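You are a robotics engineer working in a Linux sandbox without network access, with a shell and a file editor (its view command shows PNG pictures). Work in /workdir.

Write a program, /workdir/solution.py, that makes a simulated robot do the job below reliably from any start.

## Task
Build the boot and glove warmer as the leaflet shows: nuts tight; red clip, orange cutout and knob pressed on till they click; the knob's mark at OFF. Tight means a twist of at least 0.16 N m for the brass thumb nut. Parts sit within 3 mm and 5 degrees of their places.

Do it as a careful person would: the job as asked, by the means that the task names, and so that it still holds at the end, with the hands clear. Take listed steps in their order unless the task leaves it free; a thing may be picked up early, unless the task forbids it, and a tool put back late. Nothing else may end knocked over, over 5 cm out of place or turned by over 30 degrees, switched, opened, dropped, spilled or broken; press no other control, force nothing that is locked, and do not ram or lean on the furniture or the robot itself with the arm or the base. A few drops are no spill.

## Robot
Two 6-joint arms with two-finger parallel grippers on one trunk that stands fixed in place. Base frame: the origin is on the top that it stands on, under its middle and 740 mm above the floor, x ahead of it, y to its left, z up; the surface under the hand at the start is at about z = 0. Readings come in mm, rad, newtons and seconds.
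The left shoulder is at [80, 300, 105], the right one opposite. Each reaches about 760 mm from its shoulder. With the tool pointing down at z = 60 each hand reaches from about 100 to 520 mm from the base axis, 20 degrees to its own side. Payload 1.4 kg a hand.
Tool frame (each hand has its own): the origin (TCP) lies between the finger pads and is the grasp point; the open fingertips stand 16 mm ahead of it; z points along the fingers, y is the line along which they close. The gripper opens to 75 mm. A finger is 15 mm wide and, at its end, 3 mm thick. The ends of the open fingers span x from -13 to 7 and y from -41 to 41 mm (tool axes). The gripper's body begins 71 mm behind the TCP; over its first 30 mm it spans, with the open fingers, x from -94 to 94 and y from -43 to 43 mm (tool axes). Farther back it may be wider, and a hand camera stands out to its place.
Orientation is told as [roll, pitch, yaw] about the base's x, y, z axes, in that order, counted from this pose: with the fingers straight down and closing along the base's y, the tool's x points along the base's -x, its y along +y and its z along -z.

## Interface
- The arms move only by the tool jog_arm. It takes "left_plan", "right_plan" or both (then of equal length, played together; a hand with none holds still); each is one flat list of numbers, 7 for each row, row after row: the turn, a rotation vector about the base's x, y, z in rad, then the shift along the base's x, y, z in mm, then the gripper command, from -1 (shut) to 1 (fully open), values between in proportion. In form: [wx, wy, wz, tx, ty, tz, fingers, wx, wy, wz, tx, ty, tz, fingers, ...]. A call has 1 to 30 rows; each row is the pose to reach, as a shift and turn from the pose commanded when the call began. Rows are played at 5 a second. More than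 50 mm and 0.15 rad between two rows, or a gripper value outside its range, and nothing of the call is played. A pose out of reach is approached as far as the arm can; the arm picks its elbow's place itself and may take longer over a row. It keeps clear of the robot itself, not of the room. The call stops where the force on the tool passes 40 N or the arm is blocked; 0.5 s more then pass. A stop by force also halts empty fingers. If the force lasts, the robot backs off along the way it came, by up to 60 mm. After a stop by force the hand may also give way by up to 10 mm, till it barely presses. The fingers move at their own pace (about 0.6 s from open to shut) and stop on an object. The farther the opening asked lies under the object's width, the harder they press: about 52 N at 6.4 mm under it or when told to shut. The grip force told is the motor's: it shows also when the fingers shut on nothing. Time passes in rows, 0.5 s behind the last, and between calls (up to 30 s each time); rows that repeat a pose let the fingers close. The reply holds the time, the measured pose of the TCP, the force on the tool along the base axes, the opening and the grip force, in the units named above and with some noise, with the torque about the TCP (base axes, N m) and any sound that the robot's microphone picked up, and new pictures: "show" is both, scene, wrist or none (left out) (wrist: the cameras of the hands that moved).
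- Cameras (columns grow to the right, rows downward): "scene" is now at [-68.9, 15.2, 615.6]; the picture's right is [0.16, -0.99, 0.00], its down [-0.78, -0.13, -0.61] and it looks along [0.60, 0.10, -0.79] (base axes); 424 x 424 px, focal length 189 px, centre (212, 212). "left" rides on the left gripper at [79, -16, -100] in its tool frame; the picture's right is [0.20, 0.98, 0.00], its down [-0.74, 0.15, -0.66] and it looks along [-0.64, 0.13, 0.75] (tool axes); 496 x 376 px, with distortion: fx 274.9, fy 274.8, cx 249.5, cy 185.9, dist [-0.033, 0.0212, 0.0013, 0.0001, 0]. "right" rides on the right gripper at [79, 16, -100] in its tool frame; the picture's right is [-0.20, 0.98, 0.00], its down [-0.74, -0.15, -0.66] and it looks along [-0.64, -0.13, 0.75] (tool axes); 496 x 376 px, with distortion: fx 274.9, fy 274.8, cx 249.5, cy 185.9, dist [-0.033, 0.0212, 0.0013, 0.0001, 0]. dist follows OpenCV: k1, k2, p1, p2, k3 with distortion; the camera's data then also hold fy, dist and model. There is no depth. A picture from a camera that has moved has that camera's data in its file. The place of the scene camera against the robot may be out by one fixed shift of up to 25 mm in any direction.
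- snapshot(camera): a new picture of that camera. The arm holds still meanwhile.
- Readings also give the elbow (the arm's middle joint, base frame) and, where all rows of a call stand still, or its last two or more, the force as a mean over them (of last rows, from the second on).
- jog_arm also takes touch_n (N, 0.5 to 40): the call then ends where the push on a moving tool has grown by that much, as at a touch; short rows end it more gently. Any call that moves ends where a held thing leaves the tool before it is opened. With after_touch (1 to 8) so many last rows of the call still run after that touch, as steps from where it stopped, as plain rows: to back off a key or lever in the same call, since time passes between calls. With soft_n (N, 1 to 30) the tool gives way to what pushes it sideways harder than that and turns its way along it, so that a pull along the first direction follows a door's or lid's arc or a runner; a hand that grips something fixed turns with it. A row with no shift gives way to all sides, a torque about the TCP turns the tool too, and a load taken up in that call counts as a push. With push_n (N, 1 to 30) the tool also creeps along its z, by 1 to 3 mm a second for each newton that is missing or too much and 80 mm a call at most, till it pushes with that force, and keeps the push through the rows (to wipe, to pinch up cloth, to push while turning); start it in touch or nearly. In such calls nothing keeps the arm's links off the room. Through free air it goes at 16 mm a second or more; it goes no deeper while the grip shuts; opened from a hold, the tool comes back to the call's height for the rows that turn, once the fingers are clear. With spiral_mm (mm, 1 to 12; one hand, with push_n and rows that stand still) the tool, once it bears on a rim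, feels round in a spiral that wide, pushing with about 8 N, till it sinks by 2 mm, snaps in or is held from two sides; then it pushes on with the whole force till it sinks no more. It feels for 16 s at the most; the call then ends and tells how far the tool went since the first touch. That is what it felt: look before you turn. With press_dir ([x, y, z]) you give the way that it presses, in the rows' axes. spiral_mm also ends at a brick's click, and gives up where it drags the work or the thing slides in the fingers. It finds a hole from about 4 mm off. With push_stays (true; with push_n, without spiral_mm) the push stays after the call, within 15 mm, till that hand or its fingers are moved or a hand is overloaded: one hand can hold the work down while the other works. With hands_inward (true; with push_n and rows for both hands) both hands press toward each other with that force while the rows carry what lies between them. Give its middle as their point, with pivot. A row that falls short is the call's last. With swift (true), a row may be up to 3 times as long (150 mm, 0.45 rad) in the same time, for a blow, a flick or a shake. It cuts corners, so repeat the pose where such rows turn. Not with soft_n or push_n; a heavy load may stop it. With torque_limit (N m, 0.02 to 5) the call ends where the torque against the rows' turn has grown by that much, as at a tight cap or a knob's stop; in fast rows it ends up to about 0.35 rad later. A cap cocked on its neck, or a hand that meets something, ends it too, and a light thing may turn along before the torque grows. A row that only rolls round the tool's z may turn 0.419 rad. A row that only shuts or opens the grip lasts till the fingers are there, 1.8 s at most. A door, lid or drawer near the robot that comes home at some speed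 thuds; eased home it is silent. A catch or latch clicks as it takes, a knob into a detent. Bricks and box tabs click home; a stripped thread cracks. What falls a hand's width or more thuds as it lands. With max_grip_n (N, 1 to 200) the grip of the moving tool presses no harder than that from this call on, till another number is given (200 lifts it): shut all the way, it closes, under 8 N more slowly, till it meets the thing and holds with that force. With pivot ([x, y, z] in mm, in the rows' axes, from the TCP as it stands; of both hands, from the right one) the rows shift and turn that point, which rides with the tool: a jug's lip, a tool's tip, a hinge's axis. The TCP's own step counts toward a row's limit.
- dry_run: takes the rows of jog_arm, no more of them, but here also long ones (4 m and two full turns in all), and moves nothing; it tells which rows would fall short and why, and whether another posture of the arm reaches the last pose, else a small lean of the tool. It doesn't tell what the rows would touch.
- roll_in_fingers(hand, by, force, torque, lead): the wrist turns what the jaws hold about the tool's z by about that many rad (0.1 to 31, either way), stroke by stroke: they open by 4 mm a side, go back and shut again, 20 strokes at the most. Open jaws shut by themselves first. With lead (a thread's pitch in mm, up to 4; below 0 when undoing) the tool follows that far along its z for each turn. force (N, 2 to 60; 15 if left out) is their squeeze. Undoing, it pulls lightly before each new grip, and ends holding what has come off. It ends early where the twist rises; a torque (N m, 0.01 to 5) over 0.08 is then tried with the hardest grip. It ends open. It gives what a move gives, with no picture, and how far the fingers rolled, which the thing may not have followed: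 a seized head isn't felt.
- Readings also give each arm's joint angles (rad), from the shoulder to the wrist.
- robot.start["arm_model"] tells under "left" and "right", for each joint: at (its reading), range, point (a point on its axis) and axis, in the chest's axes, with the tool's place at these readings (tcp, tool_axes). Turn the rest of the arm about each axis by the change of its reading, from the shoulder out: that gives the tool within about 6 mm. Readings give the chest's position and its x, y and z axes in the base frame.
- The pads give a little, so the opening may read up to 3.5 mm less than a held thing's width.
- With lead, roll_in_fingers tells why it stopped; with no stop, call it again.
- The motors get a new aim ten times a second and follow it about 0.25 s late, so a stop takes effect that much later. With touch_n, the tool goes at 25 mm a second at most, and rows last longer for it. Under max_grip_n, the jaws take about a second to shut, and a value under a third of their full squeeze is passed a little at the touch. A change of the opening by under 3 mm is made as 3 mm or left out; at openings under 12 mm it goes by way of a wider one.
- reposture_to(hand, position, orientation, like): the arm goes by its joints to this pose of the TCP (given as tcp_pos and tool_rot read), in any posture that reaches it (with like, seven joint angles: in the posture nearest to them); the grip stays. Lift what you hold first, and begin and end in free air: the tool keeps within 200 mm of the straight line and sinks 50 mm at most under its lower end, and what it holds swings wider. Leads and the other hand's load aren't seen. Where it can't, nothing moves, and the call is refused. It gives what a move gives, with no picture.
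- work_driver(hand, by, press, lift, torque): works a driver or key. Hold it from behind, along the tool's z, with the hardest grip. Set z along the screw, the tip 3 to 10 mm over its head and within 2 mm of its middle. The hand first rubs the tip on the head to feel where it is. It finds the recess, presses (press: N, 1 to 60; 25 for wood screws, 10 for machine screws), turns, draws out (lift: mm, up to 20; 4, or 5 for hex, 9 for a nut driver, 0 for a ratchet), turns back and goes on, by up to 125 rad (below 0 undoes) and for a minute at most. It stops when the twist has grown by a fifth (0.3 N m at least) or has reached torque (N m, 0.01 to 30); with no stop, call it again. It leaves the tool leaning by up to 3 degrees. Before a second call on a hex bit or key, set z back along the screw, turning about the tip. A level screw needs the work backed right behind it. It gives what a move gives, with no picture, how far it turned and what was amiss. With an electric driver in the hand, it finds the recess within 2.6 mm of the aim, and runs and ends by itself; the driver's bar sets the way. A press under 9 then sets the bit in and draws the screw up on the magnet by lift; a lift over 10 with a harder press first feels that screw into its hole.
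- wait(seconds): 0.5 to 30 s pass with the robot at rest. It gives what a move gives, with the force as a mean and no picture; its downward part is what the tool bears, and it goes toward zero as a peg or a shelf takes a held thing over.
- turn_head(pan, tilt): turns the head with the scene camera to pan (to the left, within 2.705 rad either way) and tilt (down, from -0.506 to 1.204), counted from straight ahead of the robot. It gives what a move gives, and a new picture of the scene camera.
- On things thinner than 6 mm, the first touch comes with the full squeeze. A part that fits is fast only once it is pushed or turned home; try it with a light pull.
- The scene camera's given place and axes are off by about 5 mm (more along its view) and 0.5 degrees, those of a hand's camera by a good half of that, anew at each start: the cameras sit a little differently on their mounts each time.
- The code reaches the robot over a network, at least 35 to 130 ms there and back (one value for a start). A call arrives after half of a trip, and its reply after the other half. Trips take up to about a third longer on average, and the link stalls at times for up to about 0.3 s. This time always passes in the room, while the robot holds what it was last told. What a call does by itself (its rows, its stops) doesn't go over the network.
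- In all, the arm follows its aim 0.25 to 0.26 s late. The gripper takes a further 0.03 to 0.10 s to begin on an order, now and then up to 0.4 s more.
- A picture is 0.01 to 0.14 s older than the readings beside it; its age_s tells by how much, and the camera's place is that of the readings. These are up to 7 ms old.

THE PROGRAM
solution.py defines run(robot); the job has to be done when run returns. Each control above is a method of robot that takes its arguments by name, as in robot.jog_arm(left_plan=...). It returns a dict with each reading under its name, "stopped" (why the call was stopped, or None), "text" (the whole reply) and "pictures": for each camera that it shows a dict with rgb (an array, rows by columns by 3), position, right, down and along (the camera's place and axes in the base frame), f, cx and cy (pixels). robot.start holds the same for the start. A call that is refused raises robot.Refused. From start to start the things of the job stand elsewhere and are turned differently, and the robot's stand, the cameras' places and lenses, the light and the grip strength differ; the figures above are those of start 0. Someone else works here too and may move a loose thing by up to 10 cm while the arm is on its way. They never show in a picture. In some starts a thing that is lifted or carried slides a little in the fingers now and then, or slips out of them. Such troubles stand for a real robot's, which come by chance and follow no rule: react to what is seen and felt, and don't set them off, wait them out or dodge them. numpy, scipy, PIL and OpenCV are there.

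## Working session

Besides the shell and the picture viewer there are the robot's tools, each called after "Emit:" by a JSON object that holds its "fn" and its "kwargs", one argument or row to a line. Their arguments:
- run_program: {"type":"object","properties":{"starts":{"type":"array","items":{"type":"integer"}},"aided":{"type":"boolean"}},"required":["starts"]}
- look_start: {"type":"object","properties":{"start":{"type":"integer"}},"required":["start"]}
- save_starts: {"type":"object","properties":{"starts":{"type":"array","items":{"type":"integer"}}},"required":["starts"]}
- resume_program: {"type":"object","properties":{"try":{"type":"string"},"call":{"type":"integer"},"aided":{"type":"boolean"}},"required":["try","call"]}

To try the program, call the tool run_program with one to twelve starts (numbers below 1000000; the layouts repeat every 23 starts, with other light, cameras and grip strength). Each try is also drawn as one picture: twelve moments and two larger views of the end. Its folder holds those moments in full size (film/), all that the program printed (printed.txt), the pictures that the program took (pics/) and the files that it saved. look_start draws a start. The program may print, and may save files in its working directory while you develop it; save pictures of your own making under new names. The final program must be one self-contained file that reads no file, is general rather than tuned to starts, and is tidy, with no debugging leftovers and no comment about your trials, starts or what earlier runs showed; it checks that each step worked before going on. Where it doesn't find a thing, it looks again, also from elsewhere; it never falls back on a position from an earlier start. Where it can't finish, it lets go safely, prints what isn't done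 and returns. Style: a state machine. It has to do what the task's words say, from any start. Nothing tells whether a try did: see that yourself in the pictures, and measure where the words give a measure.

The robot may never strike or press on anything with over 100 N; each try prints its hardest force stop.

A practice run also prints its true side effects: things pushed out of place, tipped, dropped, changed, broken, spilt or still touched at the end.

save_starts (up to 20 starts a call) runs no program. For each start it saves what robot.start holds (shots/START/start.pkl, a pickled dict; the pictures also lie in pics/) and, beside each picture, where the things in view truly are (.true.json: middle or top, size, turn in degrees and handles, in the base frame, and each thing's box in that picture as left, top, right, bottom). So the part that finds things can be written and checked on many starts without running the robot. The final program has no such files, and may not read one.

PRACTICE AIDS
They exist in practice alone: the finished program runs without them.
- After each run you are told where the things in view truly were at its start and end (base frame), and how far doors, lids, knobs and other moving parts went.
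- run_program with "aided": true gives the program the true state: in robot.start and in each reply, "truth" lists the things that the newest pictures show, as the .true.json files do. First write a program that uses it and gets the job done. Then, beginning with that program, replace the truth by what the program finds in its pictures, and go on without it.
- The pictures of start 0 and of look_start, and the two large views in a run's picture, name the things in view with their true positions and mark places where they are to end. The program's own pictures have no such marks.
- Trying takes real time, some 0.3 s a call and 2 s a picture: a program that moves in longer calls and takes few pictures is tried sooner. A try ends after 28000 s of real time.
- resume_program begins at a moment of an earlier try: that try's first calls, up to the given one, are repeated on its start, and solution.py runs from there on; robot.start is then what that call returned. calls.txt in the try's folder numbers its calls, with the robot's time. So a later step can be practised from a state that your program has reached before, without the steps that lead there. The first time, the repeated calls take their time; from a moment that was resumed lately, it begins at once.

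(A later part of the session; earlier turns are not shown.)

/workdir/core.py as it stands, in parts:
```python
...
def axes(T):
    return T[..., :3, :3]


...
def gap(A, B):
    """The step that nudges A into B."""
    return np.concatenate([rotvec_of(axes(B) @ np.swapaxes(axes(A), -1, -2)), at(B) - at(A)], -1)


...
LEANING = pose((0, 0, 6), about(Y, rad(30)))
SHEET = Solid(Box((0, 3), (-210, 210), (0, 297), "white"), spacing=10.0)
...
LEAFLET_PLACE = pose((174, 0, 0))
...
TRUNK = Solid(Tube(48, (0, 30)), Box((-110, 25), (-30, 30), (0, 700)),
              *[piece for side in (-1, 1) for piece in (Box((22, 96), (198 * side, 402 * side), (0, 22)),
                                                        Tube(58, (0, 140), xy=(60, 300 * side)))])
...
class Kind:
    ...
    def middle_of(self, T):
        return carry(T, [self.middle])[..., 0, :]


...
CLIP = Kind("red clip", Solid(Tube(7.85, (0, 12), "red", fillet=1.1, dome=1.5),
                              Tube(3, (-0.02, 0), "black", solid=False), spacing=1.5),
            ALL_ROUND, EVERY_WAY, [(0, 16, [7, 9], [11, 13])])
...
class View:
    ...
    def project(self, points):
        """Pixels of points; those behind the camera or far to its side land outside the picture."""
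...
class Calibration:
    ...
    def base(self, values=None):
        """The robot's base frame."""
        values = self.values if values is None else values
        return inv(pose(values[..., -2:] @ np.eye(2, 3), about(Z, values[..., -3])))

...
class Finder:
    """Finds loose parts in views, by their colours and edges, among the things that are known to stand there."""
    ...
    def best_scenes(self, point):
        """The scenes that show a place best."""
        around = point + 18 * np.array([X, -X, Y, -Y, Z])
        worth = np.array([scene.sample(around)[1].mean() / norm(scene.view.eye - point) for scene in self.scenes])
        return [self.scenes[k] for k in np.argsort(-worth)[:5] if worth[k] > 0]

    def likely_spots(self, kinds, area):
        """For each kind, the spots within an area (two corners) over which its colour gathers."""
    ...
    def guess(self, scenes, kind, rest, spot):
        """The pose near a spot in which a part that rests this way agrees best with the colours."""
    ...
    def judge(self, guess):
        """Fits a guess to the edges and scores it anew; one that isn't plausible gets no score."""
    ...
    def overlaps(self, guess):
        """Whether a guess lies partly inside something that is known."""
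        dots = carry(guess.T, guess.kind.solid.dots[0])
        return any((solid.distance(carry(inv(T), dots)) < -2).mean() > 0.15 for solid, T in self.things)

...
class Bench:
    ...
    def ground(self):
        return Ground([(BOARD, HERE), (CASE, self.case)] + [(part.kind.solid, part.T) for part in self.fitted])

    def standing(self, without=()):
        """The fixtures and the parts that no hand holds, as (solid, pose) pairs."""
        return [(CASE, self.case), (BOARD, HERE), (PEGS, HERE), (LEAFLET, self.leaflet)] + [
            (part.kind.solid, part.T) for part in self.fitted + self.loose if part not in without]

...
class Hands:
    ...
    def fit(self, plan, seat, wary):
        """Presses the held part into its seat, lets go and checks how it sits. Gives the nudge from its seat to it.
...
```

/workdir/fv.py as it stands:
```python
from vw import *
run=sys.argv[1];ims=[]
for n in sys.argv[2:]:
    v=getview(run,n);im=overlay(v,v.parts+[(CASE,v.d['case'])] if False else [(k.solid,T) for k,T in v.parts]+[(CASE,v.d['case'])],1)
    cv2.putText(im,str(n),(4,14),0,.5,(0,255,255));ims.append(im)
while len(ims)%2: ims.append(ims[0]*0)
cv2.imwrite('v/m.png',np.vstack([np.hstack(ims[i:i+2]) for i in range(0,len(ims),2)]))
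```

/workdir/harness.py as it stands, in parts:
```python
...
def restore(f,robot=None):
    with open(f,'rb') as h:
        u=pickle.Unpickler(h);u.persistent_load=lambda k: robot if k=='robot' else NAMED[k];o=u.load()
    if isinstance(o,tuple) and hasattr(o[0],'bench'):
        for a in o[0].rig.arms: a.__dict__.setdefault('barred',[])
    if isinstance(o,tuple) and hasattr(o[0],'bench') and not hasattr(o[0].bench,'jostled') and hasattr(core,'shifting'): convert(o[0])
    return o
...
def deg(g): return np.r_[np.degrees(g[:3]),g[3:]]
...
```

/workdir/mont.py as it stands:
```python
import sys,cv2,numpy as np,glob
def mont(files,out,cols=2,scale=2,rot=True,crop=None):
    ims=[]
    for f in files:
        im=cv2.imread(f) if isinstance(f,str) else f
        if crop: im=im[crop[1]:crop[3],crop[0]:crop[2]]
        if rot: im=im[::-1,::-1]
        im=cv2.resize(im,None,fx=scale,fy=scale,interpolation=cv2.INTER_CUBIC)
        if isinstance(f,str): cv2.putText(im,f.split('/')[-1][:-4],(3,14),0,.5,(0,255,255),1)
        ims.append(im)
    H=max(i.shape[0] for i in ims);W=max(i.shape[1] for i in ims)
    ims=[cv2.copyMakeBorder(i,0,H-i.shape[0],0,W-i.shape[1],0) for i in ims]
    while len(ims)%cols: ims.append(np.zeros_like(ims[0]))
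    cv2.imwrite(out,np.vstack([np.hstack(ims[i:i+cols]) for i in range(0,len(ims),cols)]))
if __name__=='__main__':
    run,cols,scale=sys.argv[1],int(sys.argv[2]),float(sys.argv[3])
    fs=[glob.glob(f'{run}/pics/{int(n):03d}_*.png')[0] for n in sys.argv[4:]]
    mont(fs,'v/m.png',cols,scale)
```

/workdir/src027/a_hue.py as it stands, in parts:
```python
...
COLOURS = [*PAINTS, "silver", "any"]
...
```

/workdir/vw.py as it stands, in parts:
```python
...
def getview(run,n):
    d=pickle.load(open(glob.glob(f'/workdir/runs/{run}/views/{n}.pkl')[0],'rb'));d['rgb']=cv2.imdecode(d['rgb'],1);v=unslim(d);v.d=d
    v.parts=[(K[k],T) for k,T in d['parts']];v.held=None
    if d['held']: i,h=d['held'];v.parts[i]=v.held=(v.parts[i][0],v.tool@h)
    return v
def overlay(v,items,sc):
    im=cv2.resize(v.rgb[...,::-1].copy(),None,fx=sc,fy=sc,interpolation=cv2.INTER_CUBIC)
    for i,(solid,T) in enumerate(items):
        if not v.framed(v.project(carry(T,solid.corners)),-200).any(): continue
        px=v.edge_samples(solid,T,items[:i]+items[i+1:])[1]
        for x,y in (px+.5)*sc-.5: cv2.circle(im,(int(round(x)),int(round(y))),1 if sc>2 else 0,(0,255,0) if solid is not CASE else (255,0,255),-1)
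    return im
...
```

View /workdir/v/m.png

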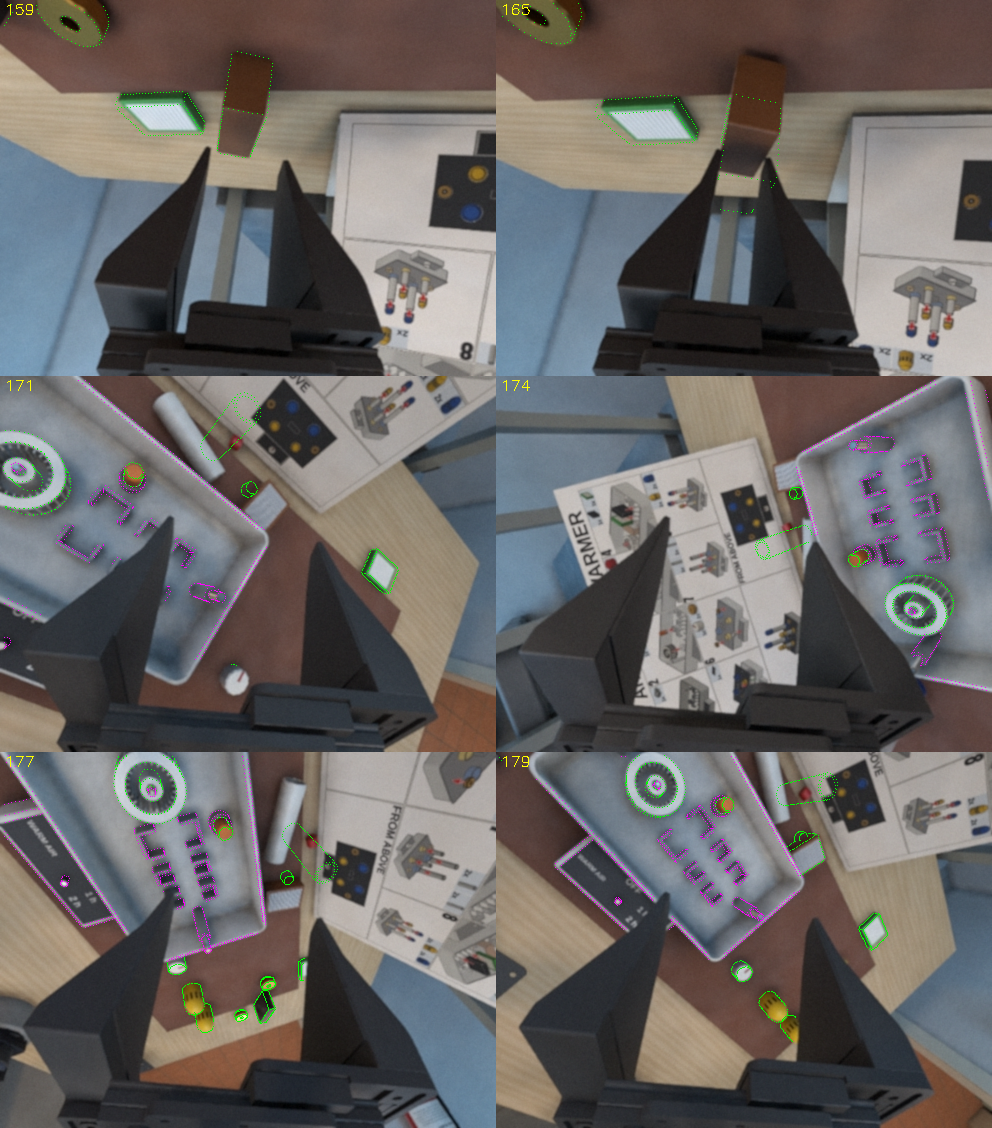

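```bash
cd /workdir && python3 fv.py 027_start53 308 318 322 324 && cp v/m.png v/m1.png && sed -n '296,330p' runs/027_start53/log.txt | grep -o 'view [0-9]*' | tr '\n' ' '; sed -n 1,333p src/e_detect.py
```

```text
view 324 view 326 view 328 view 330 view 332 view 335 view 337 view 342 view 345 view 348 view 350 

# ---------------------------------------------------------------- finding the board and the leaflet

def find_board(view):
    """The pose of the dark board on the pale table, in the base frame, from the head's picture; or None."""
    cell, corner, shape = 5.0, np.array([-200.0, -1000.0]), (220, 400)
    ground = np.dstack([*(np.indices(shape) * cell + corner[:, None, None]), np.full(shape, BOARD_TOP)])
    pixels = view.project(ground).astype(np.float32)
    red, green, blue = np.moveaxis(np.log(cv2.remap(view.rgb, pixels, None, cv2.INTER_LINEAR) + 4.0), -1, 0)
    near = (np.abs(ground[..., 0] - 250) < 250) & (np.abs(ground[..., 1]) < 400)
    table = near & (green > np.percentile(green[near], 45)) & (red - blue > np.percentile((red - blue)[near], 45))
    shade, redness, warmth = (m - np.median(m[table]) for m in (green, red - green, green - blue))
    wood = (np.abs(shade) < 0.3) & (np.abs(redness) < 0.07) & (np.abs(warmth) < 0.1)
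    board = (shade < -0.35) & (shade > -1.4) & (redness > 0.1) & (warmth < 0.05)
    evidence = (board.astype(np.float32) - wood) * view.framed(pixels)
    offsets = np.dstack(np.indices((201, 201)) - 100) * cell
    best = (0.2, None)
    for yaw in rad(np.arange(-60, 61, 2)):
        beyond = (np.abs(offsets @ about(Z, yaw)[:2, :2]) - BOARD.hi[:2]).max(-1)
        template = np.where(np.abs(beyond) < 50, -np.sign(beyond), 0).astype(np.float32)
        scores = cv2.filter2D(evidence, -1, template / np.abs(template).sum(), borderType=cv2.BORDER_CONSTANT)
        if scores.max() > best[0]:
            spot = corner + cell * np.array(np.unravel_index(scores.argmax(), shape))
            best = scores.max(), pose(np.r_[spot, 0], about(Z, yaw))
    return best[1]


def find_leaflet(views):
    def fitted(start):
        return fit_edges(views, [(SHEET, HERE)], start, certainty([0.1, 0.1, 3], [15, 15, 0.2]), [(BULK, HERE)],
                         (8, 4, 2))

    outline = carry(LEAFLET_PLACE @ LEANING, SHEET.rims[:, :3])
    views = sorted(views, key=lambda view: -view.shows(outline).sum())[:6]
    best = max((fitted(shifted(LEAFLET_PLACE @ LEANING, (x, y, 0))) for x in (-4, 10) for y in range(-70, 71, 14)),
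               key=lambda fit: fit.support)
    return fitted(best.T).T @ inv(LEANING) if best.support > 0.4 else LEAFLET_PLACE


# ---------------------------------------------------------------- finding the parts

UNKNOWN = COLOURS.index("any")


def on_table(points):
    return ((points[..., :2] > TABLE[0]) & (points[..., :2] < TABLE[1])).all(-1)


class Scene:
    """A view's pixels sorted by colour, and the depth and colour of what is known to stand in it."""

    def __init__(self, view, things):
        self.view, self.rays = view, view.rays(view.grid).astype(np.float32)
        self.depth = view.eye[2] / np.maximum(-self.rays[..., 2], 1e-3)
        self.backdrop = np.where(on_table(view.eye + self.rays * self.depth[..., None]), 0, UNKNOWN).astype(np.uint8)
        self.depth[~view.open_to_view] = 0
        for solid, T in things:
            self.add(solid, T)
        self.labels = self.sort_pixels()

    def add(self, solid, T):
        eye = carry(inv(T), [self.view.eye])[0]
        for piece in solid.bulk:
            corners = self.view.project(carry(T, list(itertools.product(*zip(piece.lo, piece.hi))))) / 2
            (left, top), (right, bottom) = np.maximum([corners.min(0) - 2, corners.max(0) + 3], 0).astype(int)
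            window = np.s_[top:bottom, left:right]
            depth = piece.entry(eye, self.rays[window] @ axes(T) + 1e-9, -0.5)
            nearer = depth < self.depth[window]
            self.depth[window][nearer] = depth[nearer]
            self.backdrop[window][nearer] = COLOURS.index(piece.colour)

    def sort_pixels(self):
        tones = np.log(cv2.GaussianBlur(self.view.rgb.astype(np.float32), (0, 0), 0.6) + 8) @ TONES
        ground = (self.backdrop < 2) & (self.depth > 0)
        casts = tones[::2, ::2][ground] - np.array([PAINTS["wood"][0], PAINTS["board"][0]])[self.backdrop[ground], :3]
        casts = casts[(np.abs(casts - WOOD_TONE) < [0.6, 0.12, 0.12]).all(1)]
        tones = np.moveaxis(tones - (np.median(casts, 0) if len(casts) > 150 else WOOD_TONE), -1, 0).astype(np.float32)
        misfits = [np.min([sum(np.log(spread) + 3 * np.log1p(((tone - mean) / spread) ** 2 / 5)
                               for tone, mean, spread in zip(tones, blob[:3], blob[3:])) for blob in blobs], 0)
                   for blobs in PAINTS.values()]
        return np.argmin(misfits, 0).astype(np.uint8)

    def sample(self, points):
        """For each point: the colour of its pixel, whether it is in plain view, and the colour of what lies behind."""
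        pixels = self.view.project(points)
        column, row = np.moveaxis(np.clip(pixels + 0.5, 0, self.view.size - 1).astype(int), -1, 0)
        seen = self.view.framed(pixels, 0) & (norm(points - self.view.eye) < self.depth[row // 2, column // 2] + 4)
        return self.labels[row, column], seen, self.backdrop[row // 2, column // 2]


def evidence(scenes, kind, T):
    """For each pose of a part: by how many pixels the scenes speak for it, and how many could."""
    points, normals, colours, areas = kind.solid.dots
    points, normals = carry(T, points), normals @ np.swapaxes(axes(T), -1, -2)
    total, possible = np.zeros((2, len(T)))
    for scene in scenes:
        sight = scene.view.eye - points
        pixels = np.einsum("hnk,hnk->hn", sight, normals) * areas * scene.view.focal[0] ** 2 / norm(sight) ** 3
        poses, dots = np.nonzero(pixels > 0)
        labels, seen, behind = scene.sample(points[poses, dots])
        worth = AGREEMENT[colours[dots], labels, behind]
        pixels = pixels[poses, dots] * (seen & np.isfinite(worth))
        total += np.bincount(poses, pixels * np.nan_to_num(worth), len(T))
        possible += np.bincount(poses, pixels, len(T))
    return total, possible


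class Ground:
    """The heights of the tops on which a loose part may lie: those of the table and of some upright things."""

    def __init__(self, things):
        self.heights = np.zeros(TABLE[1] - TABLE[0], np.int16)
        for solid, T in things:
            for piece in solid.bulk:
                corners = carry(T, list(itertools.product(*zip(piece.lo, piece.hi))))
                (x0, y0), (x1, y1) = self.cells(np.array([corners.min(0), corners.max(0) + 1]))
                window, top = self.heights[x0:x1, y0:y1], corners[:, 2].mean() + (piece.hi - piece.lo)[2] / 2
                flat = np.moveaxis(np.mgrid[x0:x1, y0:y1], 0, -1) + TABLE[0] + 0.5
                covered = piece.distance(carry(inv(T), np.dstack([flat, np.full(window.shape, top - 0.5)]))) <= 0
                window[covered] = np.maximum(window[covered], round(top))

    def cells(self, points):
        return np.clip(points[..., :2] - TABLE[0], 0, np.array(self.heights.shape) - 1).astype(int)

    def under(self, points):
        return self.heights[tuple(np.moveaxis(self.cells(points), -1, 0))].astype(float)

    def laid(self, kind, rot, middle):
        """Poses in which a part, turned by rot, touches the ground with its middle over a point."""
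        T = pose(middle * [1, 1, 0] - rot @ kind.middle, rot)
        points = carry(T, kind.solid.balls[:, :3])
        return shifted(T, (self.under(points) - points[..., 2]).max(-1)[..., None] * Z)


def refine(views, kind, T, others, turns=(5, 5, 8), shifts=(3, 3, 1.5)):
    """Fits a part to the edges in the views, from a pose that is known to about so many degrees and mm."""
    to_middle = lever(kind.middle_of(T) - at(T))
    info = to_middle.T @ certainty(turns, shifts) @ to_middle
    return fit_edges(views, [(kind.solid, HERE)], T, info, others, (3, 2, 1.5))


def tint_on_knob(view, T, radii, offsets):
    """How red a view shows a grid on the knob's top, which runs along and across the knob's x."""
    grid = np.array(list(itertools.product(radii, offsets, [KNOB_TOP])))
    pixels = view.project(carry(T, grid)).reshape(-1, len(offsets), 2).astype(np.float32)
    rgb = cv2.remap(view.rgb.astype(np.float32), pixels, None, cv2.INTER_CUBIC)
    return (1 - (rgb[..., 1] + 8) / (rgb[..., 0] + 8)).reshape(T.shape[:-2] + (len(radii), len(offsets)))


def mark_angle(views, T):
    """By what angle about its axis the views show the knob's red mark turned from this pose, or None."""
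    angles = rad(np.arange(-180, 180, 3))
    turned = T @ pose(rot=about(Z, angles))
    ends, tints = carry(turned, [(11, 0, KNOB_TOP)])[:, 0], {}
    for view in views:
        seen = view.shows(ends)
        if seen.mean() > 0.6 and unit(view.eye - ends[0]) @ axes(T)[:, 2] > 0.2:
            tint = tint_on_knob(view, turned, (5, 7, 9, 11), (-0.7, 0.7)).mean((1, 2))
            tints[view] = (tint - np.median(tint)) * seen
    if not tints or sum(tints.values()).max() < 0.09:
        return None
    best = sum(tints.values()).argmax()
    angle, view = angles[best], max(tints, key=lambda view: tints[view][best])
    radii, offsets = np.arange(2.5, 10.6, 0.5), np.arange(-4, 4.1, 0.25)
    for _ in range(2 if norm(view.eye - at(T)) < 220 else 0):
        tint = tint_on_knob(view, T @ pose(rot=about(Z, angle)), radii, offsets)
        pale, red = np.percentile(tint, [25, 95])
        weights = np.maximum(tint - 0.7 * pale - 0.3 * red, 1e-6)
        angle += np.clip(np.polyfit(radii, weights @ offsets / weights.sum(1), 1)[0], -0.2, 0.2)
    return angle


def with_mark(views, kind, T):
    """A part's pose; the knob's is turned about its axis to where the views show its mark."""
    return T @ pose(rot=about(Z, kind is KNOB and mark_angle(views, T) or 0.0))


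@dataclass(eq=False)
class Guess:
    score: float
    kind: Kind
    T: np.ndarray
    rest: np.ndarray
    scenes: list
    judged: bool = False
    doubtful: bool = False
    retried: bool = False


class Finder:
    """Finds loose parts in views, by their colours and edges, among the things that are known to stand there."""

    def __init__(self, views, things, ground, rng):
        self.things, self.ground, self.rng = list(things), ground, rng
        self.scenes = [Scene(view, things) for view in views]

    def best_scenes(self, point):
        """The scenes that show a place best."""
        around = point + 18 * np.array([X, -X, Y, -Y, Z])
        worth = np.array([scene.sample(around)[1].mean() / norm(scene.view.eye - point) for scene in self.scenes])
        return [self.scenes[k] for k in np.argsort(-worth)[:5] if worth[k] > 0]

    def likely_spots(self, kinds, area):
        """For each kind, the spots within an area (two corners) over which its colour gathers."""
        cell = 5.0
        flat = np.dstack(np.meshgrid(*[np.arange(low, high, cell) for low, high in np.transpose(area)], indexing="ij"))
        points = np.stack([np.dstack([flat, self.ground.under(flat) + height]) for height in (4, 13, 30)])
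        votes = {kind.colour: np.zeros(points.shape[:3], np.float32) for kind in kinds}
        views = np.zeros(points.shape[:3])
        for scene in self.scenes:
            labels, seen, behind = scene.sample(points)
            views += seen
            for colour, tally in votes.items():
                tally += seen * np.nan_to_num(AGREEMENT[COLOURS.index(colour), labels, behind])
        spots = {}
        for kind in kinds:
            share = np.maximum(votes[kind.colour] / (views + 1), 0)[:1 if kind is DECK else 3].mean(0)
            share = cv2.GaussianBlur(share, (0, 0), np.median(kind.size) / cell / 4)
            peaks = np.argwhere((share == cv2.dilate(share, np.ones((7, 7)))) & (share > 0.04))
            peaks = peaks[np.argsort(-share[tuple(peaks.T)])][:14 if kind.colour in ("white", "black") else 6]
            spots[kind] = points[1][tuple(peaks.T)]
        return spots

    def guess(self, scenes, kind, rest, spot):
        """The pose near a spot in which a part that rests this way agrees best with the colours."""
        rng = self.rng
        turning = not (kind.round and abs(rest[2, 2]) > 0.9 and len(kind.alike) > 1)
        count = 160 if turning else 50
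        spread = np.ptp(kind.solid.corners @ rest.T, axis=0)[:2].max() / 4 + 3
        rot = about(Z, rng.uniform(0, 2 * np.pi, count)) @ rest
        middle = spot + rng.normal(0, spread, (count, 3))
        for shift, yaw, tilt in ((0.5, 16, 0), (0.3, 9, 0), (0.15, 5, 5), (0.1, 3, 5), (0.05, 2, 3), (0, 0, 0)):
            T = self.ground.laid(kind, rot, middle)
            scores = evidence(scenes, kind, T)[0]
            best = np.argsort(-scores)[:5]
            if scores[best[0]] < 0 and yaw < 10:
                break
            kept = np.r_[best, best[rng.integers(0, 5, count // 4) // 2], best[rng.integers(0, 5, count // 8)]]
            fresh = (np.arange(len(kept)) >= 5)[:, None]
            flips = about(Z, np.pi * (rng.random(len(kept)) < 0.25) * fresh[:, 0])
            rot = turn(rng.normal(0, rad([tilt, tilt, yaw]), (len(kept), 3)) * fresh) @ flips @ rot[kept]
            middle = middle[kept] + rng.normal(0, shift * spread + 0.5, (len(kept), 3)) * fresh
        return Guess(scores[best[0]], kind, T[best[0]], rest, scenes)

    def rested(self, views, kind, T):
        """Fits a part that lies on the ground: flat on a face, unless it fits clearly better tilted."""
        free = refine(views, kind, T, self.things, (6, 6, 8), (3, 3, 2))
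        lowered = self.ground.laid(kind, axes(free.T), kind.middle_of(free.T))
        free = refine(views, kind, lowered, self.things, (2, 2, 4), (2, 2, 0.3))
        up = axes(free.T)[2]
        faces = np.array([Z, -Z, unit(up * [1, 1, 0])] if kind.round else [X, -X, Y, -Y, Z, -Z])
        face = axes(free.T) @ faces[np.argmax(faces @ up)]
        lowered = self.ground.laid(kind, aligning(face, Z) @ axes(free.T), kind.middle_of(free.T))
        flat = refine(views, kind, lowered, self.things, (0.02, 0.02, 4), (2, 2, 0.02))
        uneven = np.ptp(self.ground.under(carry(free.T, kind.solid.corners))) > 0
        return flat if flat.support > free.support - (0.04 if uneven else 0.15) else free

    def judge(self, guess):
        """Fits a guess to the edges and scores it anew; one that isn't plausible gets no score."""
        views, kind = [scene.view for scene in guess.scenes], guess.kind
        fit = self.rested(views, kind, guess.T)
        (total,), (possible,) = evidence(guess.scenes, kind, fit.T[None])
        plausible = total > max((0.3 if fit.support < 0.65 else 0.05) * possible, 30) and fit.support > 0.35
        guess.score, guess.judged = total * (0.3 + fit.support) / 1.3 * plausible, True
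        guess.T = with_mark(views, kind, fit.T)
        guess.doubtful = fit.support < 0.62
        guess.fit = fit, total, possible  #DEV

    def near(self, kind, T):
        """The pose of a part that is expected to have about this one, or None.

        Edges count for more than colours, which gloss and shade upset. The farther off a pose, the better it must fit.
        """
        views = [scene.view for scene in self.scenes]
        poses = nudged(T @ pose(kind.middle), planar_moves(12, 1, [-8, -4, 0, 4, 8])) @ pose(-kind.middle)
        starts = [T, *best_starts(views[0], [(kind.solid, HERE)], T, poses, self.things, 2)]
        fits = [refine(views, kind, start, self.things, (1, 1, 3), (2, 2, 0.5)) for start in starts]
        fits += [self.rested(views, kind, self.guess(self.scenes, kind, rest, kind.middle_of(T)).T)
                 for rest in kind.rests]
        total, possible = evidence(self.scenes, kind, np.array([fit.T for fit in fits]))
        merits = np.array([(fit.support + fit.even) / 2 * fit.count / (fit.count + 10) for fit in fits])
        merits += 0.2 * np.clip(total / (possible + 30), 0, 1)
        needed = np.r_[0.5, np.full(len(starts) - 1, 0.6), np.full(len(kind.rests), 0.76)]
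        best = np.where(merits > needed, merits - 0.4 * needed, 0).argmax()
        dbg('  near', [f"{f.support:.2f}/{f.count}/{t / (p + 1):.2f}" for f, t, p in zip(fits, total, possible)], best, merits[best].round(2), deg(gap(T, kind.likest(fits[best].T, T))))  #DEV
        return kind.likest(with_mark(views, kind, fits[best].T), T) if merits[best] > needed[best] else None

    def parts(self, wanted, area):
        """Looks within an area for the wanted numbers of each kind, the plainest first. Gives (kind, pose) pairs."""
        guesses, found, wanted = [], [], Counter(wanted)
        for kind, spots in self.likely_spots(list(wanted), area).items():
            for spot in spots:
                scenes = self.best_scenes(spot)
                guesses += [self.guess(scenes, kind, rest, spot) for rest in kind.rests if scenes]
        while guesses:
            guess = max(guesses, key=lambda guess: guess.score * (0.93 if guess.rest is UPSIDE_DOWN else 1))
            if wanted[guess.kind] <= 0 or guess.score <= 0 or guess.judged and self.overlaps(guess):
                guesses.remove(guess)
            elif not guess.judged:
                self.judge(guess)
            elif guess.doubtful and not guess.retried:
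                middle = guess.kind.middle_of(guess.T)
                fresh = [self.guess(guess.scenes, kind, rest, middle) for kind in +wanted
                         if kind.colour == guess.kind.colour for rest in 2 * kind.rests]
                guesses += fresh
                for tried in (guess, *fresh):
                    tried.retried = True
            else:
                found.append((guess.kind, guess.T))
                wanted[guess.kind] -= 1
                self.things.append((guess.kind.solid, guess.T))
                for scene in self.scenes:
                    scene.add(*self.things[-1])
                guesses = [self.beside(rival, guess) for rival in guesses if rival is not guess and wanted[rival.kind]]
        return found

    def overlaps(self, guess):
        """Whether a guess lies partly inside something that is known."""
        dots = carry(guess.T, guess.kind.solid.dots[0])
        return any((solid.distance(carry(inv(T), dots)) < -2).mean() > 0.15 for solid, T in self.things)

    def beside(self, rival, found):
        """What is left of a guess once another part has been found."""
        middle = rival.kind.middle_of(rival.T)
        if norm(middle - found.kind.middle_of(found.T)) < 120 + found.kind.size.max() / 2:
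            score = evidence(rival.scenes, rival.kind, rival.T[None])[0][0]
            if 0 < score < 0.7 * rival.score:
                moved = self.guess(rival.scenes, rival.kind, rival.rest, middle)
                rival.T, score = moved.T, moved.score
            inside = found.kind.solid.distance(carry(inv(found.T) @ rival.T, rival.kind.solid.dots[0])) < 0
            rival.score, rival.judged = score * (inside.mean() < 0.1), False
        return rival
```

View /workdir/v/m1.png

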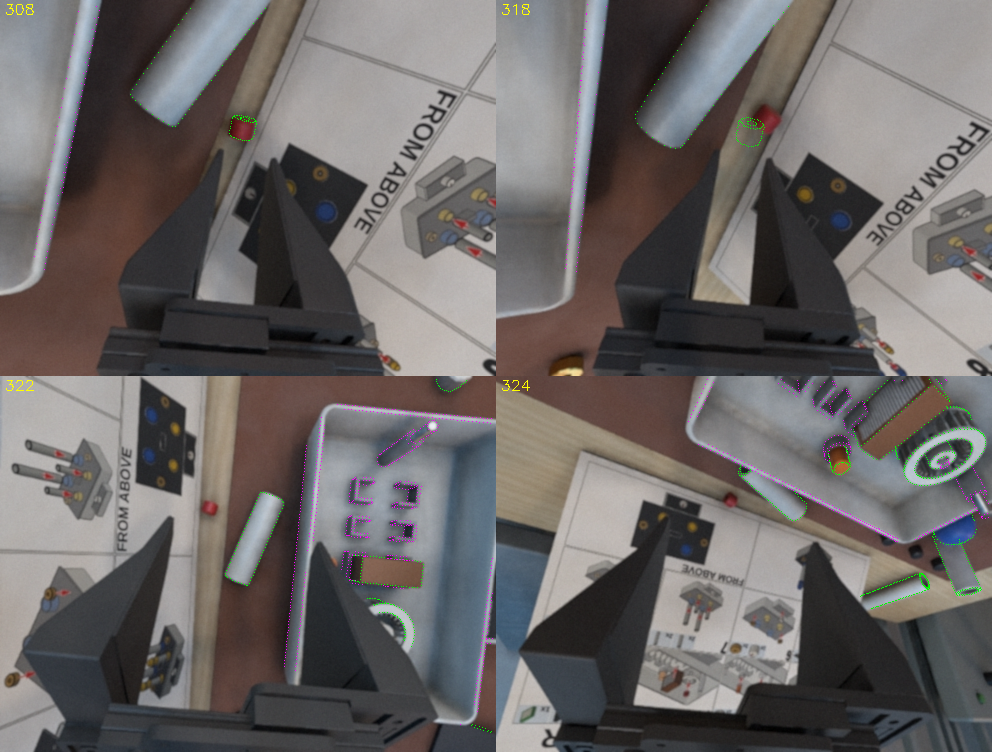

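```bash
cd /workdir && cat vw.py; grep -H -B1 "  slid" runs/027_*/log.txt runs/020_*/log.txt | grep -v '^--' | sed 's/runs\///;s/\/log.txt//' | cut -c1-130; echo; echo low-support holds; grep -H "  hold" runs/027_*/log.txt runs/020_*/log.txt | awk '$4<0.52' | sed 's/runs\///;s/\/log.txt//' | cut -c1-130 | wc -l;  grep -H "  hold" runs/027_*/log.txt runs/020_*/log.txt | wc -l
```

```text
"""dev: crops of logged views with overlays.  vw.py run n1 n2 ... [h=half] [raw=1]"""
import os;os.environ['OPENBLAS_NUM_THREADS']='1'
from data import *
from mont import mont
import sys
K={k.name:k for k in KIT}
def getview(run,n):
    d=pickle.load(open(glob.glob(f'/workdir/runs/{run}/views/{n}.pkl')[0],'rb'));d['rgb']=cv2.imdecode(d['rgb'],1);v=unslim(d);v.d=d
    v.parts=[(K[k],T) for k,T in d['parts']];v.held=None
    if d['held']: i,h=d['held'];v.parts[i]=v.held=(v.parts[i][0],v.tool@h)
    return v
def overlay(v,items,sc):
    im=cv2.resize(v.rgb[...,::-1].copy(),None,fx=sc,fy=sc,interpolation=cv2.INTER_CUBIC)
    for i,(solid,T) in enumerate(items):
        if not v.framed(v.project(carry(T,solid.corners)),-200).any(): continue
        px=v.edge_samples(solid,T,items[:i]+items[i+1:])[1]
        for x,y in (px+.5)*sc-.5: cv2.circle(im,(int(round(x)),int(round(y))),1 if sc>2 else 0,(0,255,0) if solid is not CASE else (255,0,255),-1)
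    return im
def crop(v,items,p,half,size):
    sc=size/2/half;im=overlay(v,items,sc);h=size//2
    c=np.clip(((v.project(np.array(p,float))+.5)*sc),0,v.size*sc).astype(int)+h
    im=cv2.copyMakeBorder(im,h,h,h,h,0);return im[c[1]-h:c[1]+h,c[0]-h:c[0]+h][::-1,::-1].copy()
if __name__=='__main__':
    o=dict(h=50,raw=1,cols=4,size=330,ahead=None);out=[]
    for a in sys.argv[1:]:
        if '=' in a: k,x=a.split('=');o[k]=float(x)
        elif '_' in a: run=a
        else:
            v=getview(run,a)
            items=[(k.solid,T) for k,T in v.parts]+[(CASE,v.d.get('case',HERE)),(BOARD,HERE)]
            p=v.held[0].middle_of(v.held[1]) if v.held and o['ahead'] is None else carry(v.tool,[[0,0,o['ahead'] or 45]])[0]
            if o.get('foot') and v.held: p=at(v.held[1])
            for it in ([[]] if o['raw']>0 else [])+([items] if o['raw']<2 else []):
                im=crop(v,it,p,o['h'],int(o['size']));cv2.putText(im,f'{run[4:]} {a}',(3,14),0,.5,(0,255,255),1);out.append(im)
    mont(out,'v/m.png',int(o['cols']),1,False)
027_start48- 1167   hold 0.67 79 [ 0.2  1.6 -0.   2.8 -0.6  0.4]
027_start48: 1167   slid 0.77 81 [-0.2  0.1  0.1  2.2 -0.3  2.1]
027_start48- 1214   hold 0.58 123 [ 0.2  0.1 -0.1 -0.1 -0.7  0.4]
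027_start48: 1214   slid 0.72 123 [ 0.1 -0.3 -0.  -0.3 -0.5  2.9]
027_start50-  214   hold 0.52 89 [ 0.   0.7 -0.   1.1 -0.1 -0.1]
027_start50:  214   slid 0.79 91 [-0.   0.3  0.   2.4  0.1  0.2]
027_start50-  323   hold 0.5 81 [0.3 1.5 0.7 1.3 0.3 0.4]
027_start50:  323   slid 0.88 83 [ 0.1 -0.   0.4 -0.1  0.1  5.1]
027_start50-  793   hold 0.48 73 [ 0.1  2.3 -0.   0.  -0.3 -0.5]
027_start50:  793   slid 0.67 74 [ 0.5  0.6 -0.1 -5.6 -1.   6.1]
027_start50- 1193   hold 0.61 70 [-0.3 -0.9  0.  -0.3  0.2 -1. ]
027_start50: 1193   slid 0.8 69 [-0.   0.7  0.  -0.3 -0.  -0.2]
027_start50- 1239   hold 0.42 57 [ 0.1 -0.2 -0.1 -0.1  0.2  0.1]
027_start50: 1239   slid 0.93 60 [ 0.  -0.4 -0.1  5.7  0.2  7.5]
027_start51-  373   hold 0.56 69 [ 0.1 -4.2  0.1 -1.7  0.1  2. ]
027_start51:  373   slid 0.7 74 [ 0.1  1.  -0.4  1.9 -0.4 -5.3]
027_start53-  614   hold 0.35 89 [ 0.   4.4  0.5  2.1 -1.1  1.1]
027_start53:  614   slid 0.65 83 [-0.5  0.  -0.5 -6.8  0.5  3.4]
027_start53-  625   hold 0.83 84 [ 0.4 -0.5  0.2 -1.  -0.   1.5]
027_start53:  625   slid 0.97 50 [ 0.1  7.  -0.1  2.3  0.3  5.1]
027_start54-  420   hold 0.69 82 [ 0.1 -0.3 -0.4 -1.7  0.4  0.6]
027_start54:  420   slid 0.84 82 [ 0.3  0.3 -0.4 -0.6  0.1 -1.5]
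027_start54-  493   hold 0.7 79 [-0.3 -0.  -0.2 -0.7  0.4 -0.5]
027_start54:  493   slid 0.88 44 [ 0.1  6.4 -0.1  1.6  0.3  5.1]
027_start54-  528   hold 0.51 78 [ 0.5  0.  -0.8 -1.2  0.  -1. ]
027_start54:  528   slid 0.86 77 [ 0.7 -7.4 -0.3 -9.7 -0.9  2.9]
027_start54-  547   hold 0.59 77 [ 0.3 -0.8  0.1  1.8  0.2  0.2]
027_start54:  547   slid 0.7 78 [ 0.3  0.1  0.2  0.6 -0.1  2.2]
027_start55-  403   hold 0.68 70 [ 0.8 -2.1 -0.1 -0.2  0.1  0.7]
027_start55:  403   slid 0.89 70 [ 0.3  0.   0.8  1.  -0.3  4.9]
027_start55- 1308   hold 0.35 43 [ 0.3 -0.1 -0.2 -0.   0.   0.2]
027_start55: 1308   slid 0.77 45 [-0.1 -0.1  0.1  2.1  0.1  2.1]
027_start56-  383   hold 0.4 33 [-0.1 -0.9  0.  -0.9 -0.  -0.2]
027_start56:  383   slid 0.91 33 [-0.   0.4 -0.  -2.8  0.1 -0.8]
027_start57-  602   hold 0.75 62 [ 0.7 -2.1 -0.2 -1.4 -0.3  1. ]
027_start57:  602   slid 0.97 62 [-0.1  0.3 -0.7 -0.2 -0.1 -2. ]
027_start58- 1530   hold 0.29 50 [-0.2 -1.1  0.1 -0.5 -0.3  0.9]
027_start58: 1530   slid 0.86 43 [ 0.1 -0.1 -0.  -3.2  0.1 -1.9]
027_start59- 1433   hold 0.33 42 [ 0.2  0.9 -0.1  1.6 -0.1 -0.2]
027_start59: 1433   slid 0.82 45 [ 0.1  0.2 -0.   2.9 -0.1  2.6]
027_start59- 1441   hold 0.65 54 [-0.7 -0.2  0.3  2.8 -0.4 -0.4]
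027_start59: 1441   slid 0.82 45 [-0.   0.1  0.   1.5  0.   3.3]
020_start25-  221   hold 0.55 92 [-0.3 -0.5  0.4 -0.9 -0.   1.4]
020_start25:  221   slid 0.65 92 [-0.1  0.3  0.2 -1.8 -0.2  2.8]
020_start25- 1483   hold 0.26 58 [ 0.2 -0.5 -0.  -0.4 -0.5  0.8]
020_start25: 1483   slid 0.89 56 [ 0.2 -0.9 -0.2 -3.1 -0.2 -1. ]
020_start30-  553   hold 0.19 306 [-0.8  0.1 -0.4  0.5  0.2 -1.1]
020_start30:  553   slid 0.45 312 [-0.6  0.2 -0.3  1.3 -0.1  5.2]
020_start31-  552   hold 0.82 80 [ 0.   0.2  0.  -0.3  0.2  0.2]
020_start31:  552   slid 0.92 80 [ 0.2  0.   0.  -0.8  0.3  0.7]
020_start32-  614   hold 0.49 68 [-0.5  1.5  0.2  2.5  0.5  0.8]
020_start32:  614   slid 0.74 67 [ 0.1  1.3 -0.   2.5 -0.1  1.2]
020_start33-  378   hold 0.72 83 [-0.5 -2.3 -0.3 -0.5  0.2  0.5]
020_start33:  378   slid 0.9 85 [-0.1  0.9 -0.2  1.9  0.1  2.4]
020_start33-  388   hold 0.66 65 [ 0.   0.2 -0.2  1.   0.  -0.3]
020_start33:  388   slid 0.79 65 [ 0.1  3.5 -0.1  2.8 -0.   0.8]
020_start35-  622   hold 0.74 71 [-0.7  1.2 -0.1  2.  -0.4  0.6]
020_start35:  622   slid 0.87 70 [-0.2  0.4 -0.7  1.  -0.2  3.2]
020_start37-  507   hold 0.64 83 [-0.   2.5 -0.4  1.2 -0.3 -0.4]
020_start37:  507   slid 0.81 69 [-0.2  4.2 -0.1  0.7  0.5  1. ]
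020_start38-  322   hold 0.8 79 [ 0.  -0.1 -0.  -0.5 -0.  -1.5]
020_start38:  322   slid 0.94 86 [-0.   6.7 -0.   2.8 -0.   1.5]
020_start38- 1370   hold 0.64 113 [-0.2 -1.7  0.1 -3.1  0.5  1.3]
020_start38: 1370   slid 0.77 109 [-0.   0.5  0.  -1.4  0.3 -0. ]
020_start40-  531   hold 0.37 304 [-0.6  1.3  0.1  0.1  0.1  1.6]
020_start40:  531   slid 0.68 309 [-0.1 -0.3  0.1 -0.4 -0.1  4.5]
020_start40- 1265   hold 0.53 69 [ 0.2 -0.5 -0.1 -0.6 -0.2  0.8]
020_start40: 1265   slid 0.71 104 [ 0.3  0.7 -0.3 11.3 -0.6 14.2]
020_start40- 1276   hold 0.69 100 [-0.1  3.   0.1  2.3  0.5 -1.1]
020_start40: 1276   slid 0.86 102 [ 0.   0.2 -0.1 -4.9  0.4 -3.4]
020_start40- 1403   hold 0.3 103 [-0.2 -1.9  0.2 -0.4  0.   1.6]
020_start40: 1403   slid 0.65 100 [ 0.6  1.1 -0.4  4.3 -1.7 -0.7]
020_start40- 1621   hold 0.38 49 [ 0.4 -1.6 -0.1 -0.8 -0.1  0.6]
020_start40: 1621   slid 0.88 46 [ 0.2 -0.  -0.  -1.6  0.  -1.7]

low-support holds
24
1510
```

```bash
cd /workdir && for s in 48 50 58; do echo "== $s"; grep -n -B14 -A3 "Setback: the left arm was stopped" runs/027_start$s/log.txt | cut -c1-190; done; grep -n -B3 -A6 "999 STOP" runs/027_start51/log.txt | cut -c1-260
```

```text
== 48
302-  715   seating 0.66 86 [-0.3 -0.2  0.   0.  -0.1  3.3]
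303-  735   [view 373]
304-  735   case 0.73 244 [ 0.2  0.2  0.1 -0.5 -1.3 -0.3] sight 0.8 59
305-  735   seating 0.64 86 [-0.3 -0.3 -0.   0.1 -0.   2.3]
306-  753   [view 380]
307-  753   case 0.73 240 [ 0.2  0.2  0.  -0.6 -1.4 -0.4] sight 0.78 59
308-  753   seating 0.63 86 [-0.2 -0.2  0.   0.  -0.1  1.7]
309-  773   [view 387]
310-  773   case 0.73 241 [ 0.2  0.2  0.1 -0.4 -1.5 -0.3] sight 0.8 60
311-  773   seating 0.59 86 [-0.4 -0.5 -0.   0.1  0.   0.7]
312-  793   [view 394]
313-  793   case 0.74 243 [ 0.2  0.2  0.  -0.7 -1.4 -0.3] sight 0.79 60
314-  793   seating 0.67 86 [-0.3 -0.1  0.   0.  -0.2  0.2]
315-  809 STOP ["left joints allow a turn about the tool's z of: [0.175, -4.189]", 'stopped in row 1 (left hand): the held thing left the tool; the commanded pose is now the measured one'] [
316:Setback: the left arm was stopped: stopped in row 1 (left hand): the held thing left the tool; the commanded pose is now the measured one
317-  810   resync [ 0.1 -0.1  0.  -0.   0.1  0. ] []
318-  812 == choose call 401
319-  816   [view 404]
== 50
587- 1304   seating 0.79 147 [-0.4  1.   0.   0.   0.1 -0.8]
588-Fitted the long pipe.
589- 1304 == choose call 666
590- 1304 long pipe left c9.0 w32 t23>68 [ 94. 601.  16.]>[-70. 255.   6.] hold[105.  -0.  54.]
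591- 1311   resync [ 0.2 -0.1  0.3  2.2  1.8 -1.6] []
592- 1316   [view 670]
593- 1316   near ['0.96/86/0.85', '0.96/86/0.85', '0.96/86/0.85', '0.17/139/0.10', '0.21/74/0.81'] 0 1.02 [ 0.  -0.  -0.3  0.9  0.2  0.1]
594- 1320   trim [ 0.1 -0.1  0.1  0.4 -0.1  1.1]
595- 1320   trim [ 0.1 -0.1  0.1  0.4 -0.1  1.1]
596- 1321   closed 30.4 32 [-0.1  0.1 -0.  -0.2  0.2 -1.1]
597- 1322   [view 675]
598- 1322   hold 0.91 53 [ 0.   0.3 -0.2  0.4  0.  -0.8]
599- 1322 == deliver call 675
600- 1326 STOP ["left joints allow a turn about the tool's z of: [1.222, -2.967]", 'heard: thud', 'stopped in row 8 (left hand): the held thing left the tool; the commanded pose is now the m
601:Setback: the left arm was stopped: stopped in row 8 (left hand): the held thing left the tool; the commanded pose is now the measured one
602- 1326   resync [ 0.  -0.   0.1  0.1  0.3  0. ] []
603- 1328 == choose call 678
604- 1334   [view 681]
== 58
261-  593   eased [-0.1  0.2  0.1 -0.1 -1.  -0.3] [ 1.3 -0.6  0.5]
262-  596   [view 314]
263-  596   case 0.77 376 [-0.2  0.1 -0.   0.   0.  -0.1] sight 0.78 445
264-  596   seating 0.84 76 [ 0.3 -0.4  0.5 -0.1 -0.1 -0.9]
265-Fitted the charcoal filter.
266-  596 == choose call 314
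267-  596 deck left c3.2 w14 t0>0 [-94. 342.   6.]>[ 0.  0. 66.] hold[-2. -0. 27.]
268-  598   resync [ 0.4  0.6  0.3  0.5 -1.4 -5.6] []
269-  606   [view 319]
270-  606   near ['0.81/368/0.78', '0.81/368/0.78', '0.60/365/0.76', '0.73/369/0.79'] 0 0.93 [ 0.3  0.2 -0.1  0.1  0.2  0.3]
271-  609   trim [ 0.2  0.1 -0.  -0.5  0.6  0.6]
272-  609   trim [ 0.2  0.1 -0.  -0.5  0.6  0.6]
273-  610   closed 15.6 14 [-0.   0.   0.   0.4  0.2 -0.5]
274-  612 STOP ["left joints allow a turn about the tool's z of: [2.793, -1.396]", 'stopped in row 5 (left hand): the held thing left the tool; the commanded pose is now the measured one'] [
275:Setback: the left arm was stopped: stopped in row 5 (left hand): the held thing left the tool; the commanded pose is now the measured one
276-  613   resync [ 0.1  0.   0.   0.3  0.5 -0.5] []
277-  614 == choose call 325
278-  619   [view 328]
368-  988   [view 497]
369-  988   case 0.75 483 [ 0.2  0.1  0.2  0.2 -0.1  0.5] sight 0.72 241
370-  988   seating 0.77 86 [-0.7  0.7  0.   0.3 -0.1  0.9]
371:  999 STOP ["left joints allow a turn about the tool's z of: [0.698, -3.491]", 'stopped in row 12 (left hand): the held thing left the tool; the commanded pose is now the measured one'] [-0.7  0.3  1.6  1.3 -0.1 -1.6] [-0.7  0.4  1.5  1.3 -0.2 -1.3]
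372- 1000   resync [-0.7  0.2  0.  -1.1 -2.6 -0.1] []
373- 1002   twist [ -5.7   1.2   1.3  -0.6  -2.2 -31.3] [0.1 0.  0. ] []
374- 1003   twist [ -1.3  -0.3   0.6   4.4  -1.9 -29.1] [0.  0.1 0. ] []
375- 1004   twist [ -0.2   0.1  -0.2   6.3  -2.  -31.5] [-0.1 -0.   0.1] []
376- 1005   twist [ -0.    1.   -1.5   6.7  -1.8 -30.7] [-0. -0.  0.] []
377- 1006   twist [ -0.7  -1.5   2.1   3.4  -0.4 -27.6] [-0. -0.  0.] []
```

```bash
cd /workdir && cat > q3.py <<'EOF'
from vw import *
import harness,core
core.dbg=lambda *a:print(*a)
run='027_start53'
job=harness.restore(f'runs/{run}/ck318.pkl')[0];b=job.bench
print('leaflet',harness.deg(gap(LEAFLET_PLACE,b.leaflet)))
views=[getview(run,n) for n in (322,324,326)]
F=Finder(views,b.standing()+[(TRUNK,job.rig.cal.base())],b.ground(),np.random.default_rng(0))
area=np.array([[36,-177],[296,83]])
sp=F.likely_spots([CLIP],area);print(sp[CLIP])
for spot in list(sp[CLIP])+[np.array([170,-50,13.])]:
    sc=F.best_scenes(spot);print('spot',spot,len(sc))
    for rest in CLIP.rests:
        g=F.guess(sc,CLIP,rest,spot);s0=g.score;F.judge(g);print(round(s0),round(g.score),CLIP.middle_of(g.T),axes(g.T)[:,2],g.fit[0].support,g.fit[0].count,g.fit[1:],F.overlaps(g))
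ims=[]
for v,s in zip(views,F.scenes):
    im=overlay(v,[(SHEET,b.leaflet@LEANING)],3);p=v.project(np.array([170,-50,8.]))*3
    x,y=p.astype(int);im=cv2.copyMakeBorder(im,150,150,150,150,0);lab=cv2.resize(cv2.applyColorMap((s.labels*20).astype(np.uint8),cv2.COLORMAP_JET),None,fx=3,fy=3,interpolation=0);lab=cv2.copyMakeBorder(lab,150,150,150,150,0)
    ims.append(np.vstack([im[y:y+300,x:x+300],lab[y:y+300,x:x+300]]))
cv2.imwrite('v/m.png',np.hstack(ims));print(COLOURS)
EOF
python3 q3.py; cat src/a_hue.py
```

```text
leaflet [-0.  -0.1  1.   1.3 10.1  0.4]
[]
spot [170. -50.  13.] 3
29 0 [176.9 -40.5   6. ] [ 0. -0.  1.] 0.5559226805361334 73 (np.float64(5.493126278561719), np.float64(17.705657362009994)) True
32 0 [174.9 -41.9   7.8] [-0.2 -1.   0. ] 0.6973739200701177 103 (np.float64(26.59628449778652), np.float64(38.25631488562698)) True
21 0 [174.4 -41.8   6. ] [ 0. -0. -1.] 0.41846673466953277 139 (np.float64(-5.908684285147645), np.float64(75.48060749607347)) True
['wood', 'board', 'white', 'black', 'blue', 'yellow', 'orange', 'red', 'green', 'copper', 'brass', 'silver', 'any']


# ---------------------------------------------------------------- colours

# Each colour, lit and shaded: mean and spread of its brightness, redness and warmth (logs, against the table's wood).
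PAINTS = {
    "wood": [(0, 0, 0, 0.1, 0.03, 0.035), (-0.3, 0.03, 0.02, 0.15, 0.04, 0.05)],
    "board": [(-0.61, 0.2, -0.05, 0.13, 0.035, 0.035), (-0.95, 0.2, -0.04, 0.2, 0.05, 0.06)],
    "white": [(0.2, -0.1, -0.16, 0.15, 0.03, 0.03), (-0.25, -0.06, -0.14, 0.25, 0.04, 0.04)],
    "black": [(-0.75, -0.16, -0.25, 0.18, 0.07, 0.06), (-1.4, -0.02, -0.15, 0.28, 0.12, 0.09)],
    "blue": [(-0.45, -0.55, -0.7, 0.2, 0.14, 0.09), (-1.1, -0.55, -0.72, 0.3, 0.17, 0.13)],
    "yellow": [(-0.3, 0.07, 0.9, 0.18, 0.04, 0.25), (-0.85, 0.13, 1.1, 0.25, 0.06, 0.3)],
    "orange": [(-0.22, 0.38, 0.4, 0.15, 0.06, 0.15), (-0.75, 0.55, 0.75, 0.25, 0.08, 0.2)],
    "red": [(-0.5, 0.65, -0.2, 0.2, 0.18, 0.07), (-1.3, 0.95, -0.12, 0.3, 0.25, 0.1)],
    "green": [(-0.35, -0.6, 0.27, 0.15, 0.15, 0.08), (-0.85, -0.48, 0.33, 0.25, 0.2, 0.14)],
    "copper": [(-0.4, 0.19, 0.07, 0.13, 0.05, 0.04), (-1.1, 0.34, 0.23, 0.2, 0.06, 0.09),
               (-0.3, 0.13, -0.04, 0.1, 0.025, 0.03)],
    "brass": [(-0.36, -0.05, 0.28, 0.28, 0.1, 0.08), (-1.1, 0.26, 0.55, 0.35, 0.12, 0.22)]}
COLOURS = [*PAINTS, "silver", "any"]
TONES = np.array([[1 / 3, 1, 0], [1 / 3, -1, 1], [1 / 3, 0, -1]], np.float32)
WOOD_TONE = np.array([5.2, 0.09, 0.16])


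def agreement():
    """How much a pixel speaks for a surface: by the colours of the surface, the pixel and what lies behind.

    A pixel that what lies behind explains just as well is left out (NaN).
    """
    index = COLOURS.index
    table = np.eye(len(COLOURS)) * 1.3 - 0.3
    table[index("any")] = 0.6
    table[:, :2] = -1
    for surface, pixels, worth in (
            ("white", ["black"], 0), ("black", ["white", "board"], -0.2), ("copper", ["board", "wood"], -0.4),
            ("brass", ["copper", "yellow"], 0.4), ("yellow", ["brass"], 0.4), ("green", ["brass", "white"], 0.3),
            ("blue", ["black"], 0), ("silver", COLOURS, -0.05), ("silver", ["orange"], -1),
            ("silver", ["white", "black", "copper", "blue"], 0.8)):
        table[index(surface), [index(pixel) for pixel in pixels]] = worth
    table = np.repeat(table[..., None], len(COLOURS), 2)
    for behind in range(2, len(COLOURS)):
        explained = (table[behind, :, 0] >= 0) & (np.arange(len(COLOURS)) >= 2)
        table[:, explained, behind] = np.nan
    table[:, :, index("any")] = np.nan
    return table


AGREEMENT = agreement()
```

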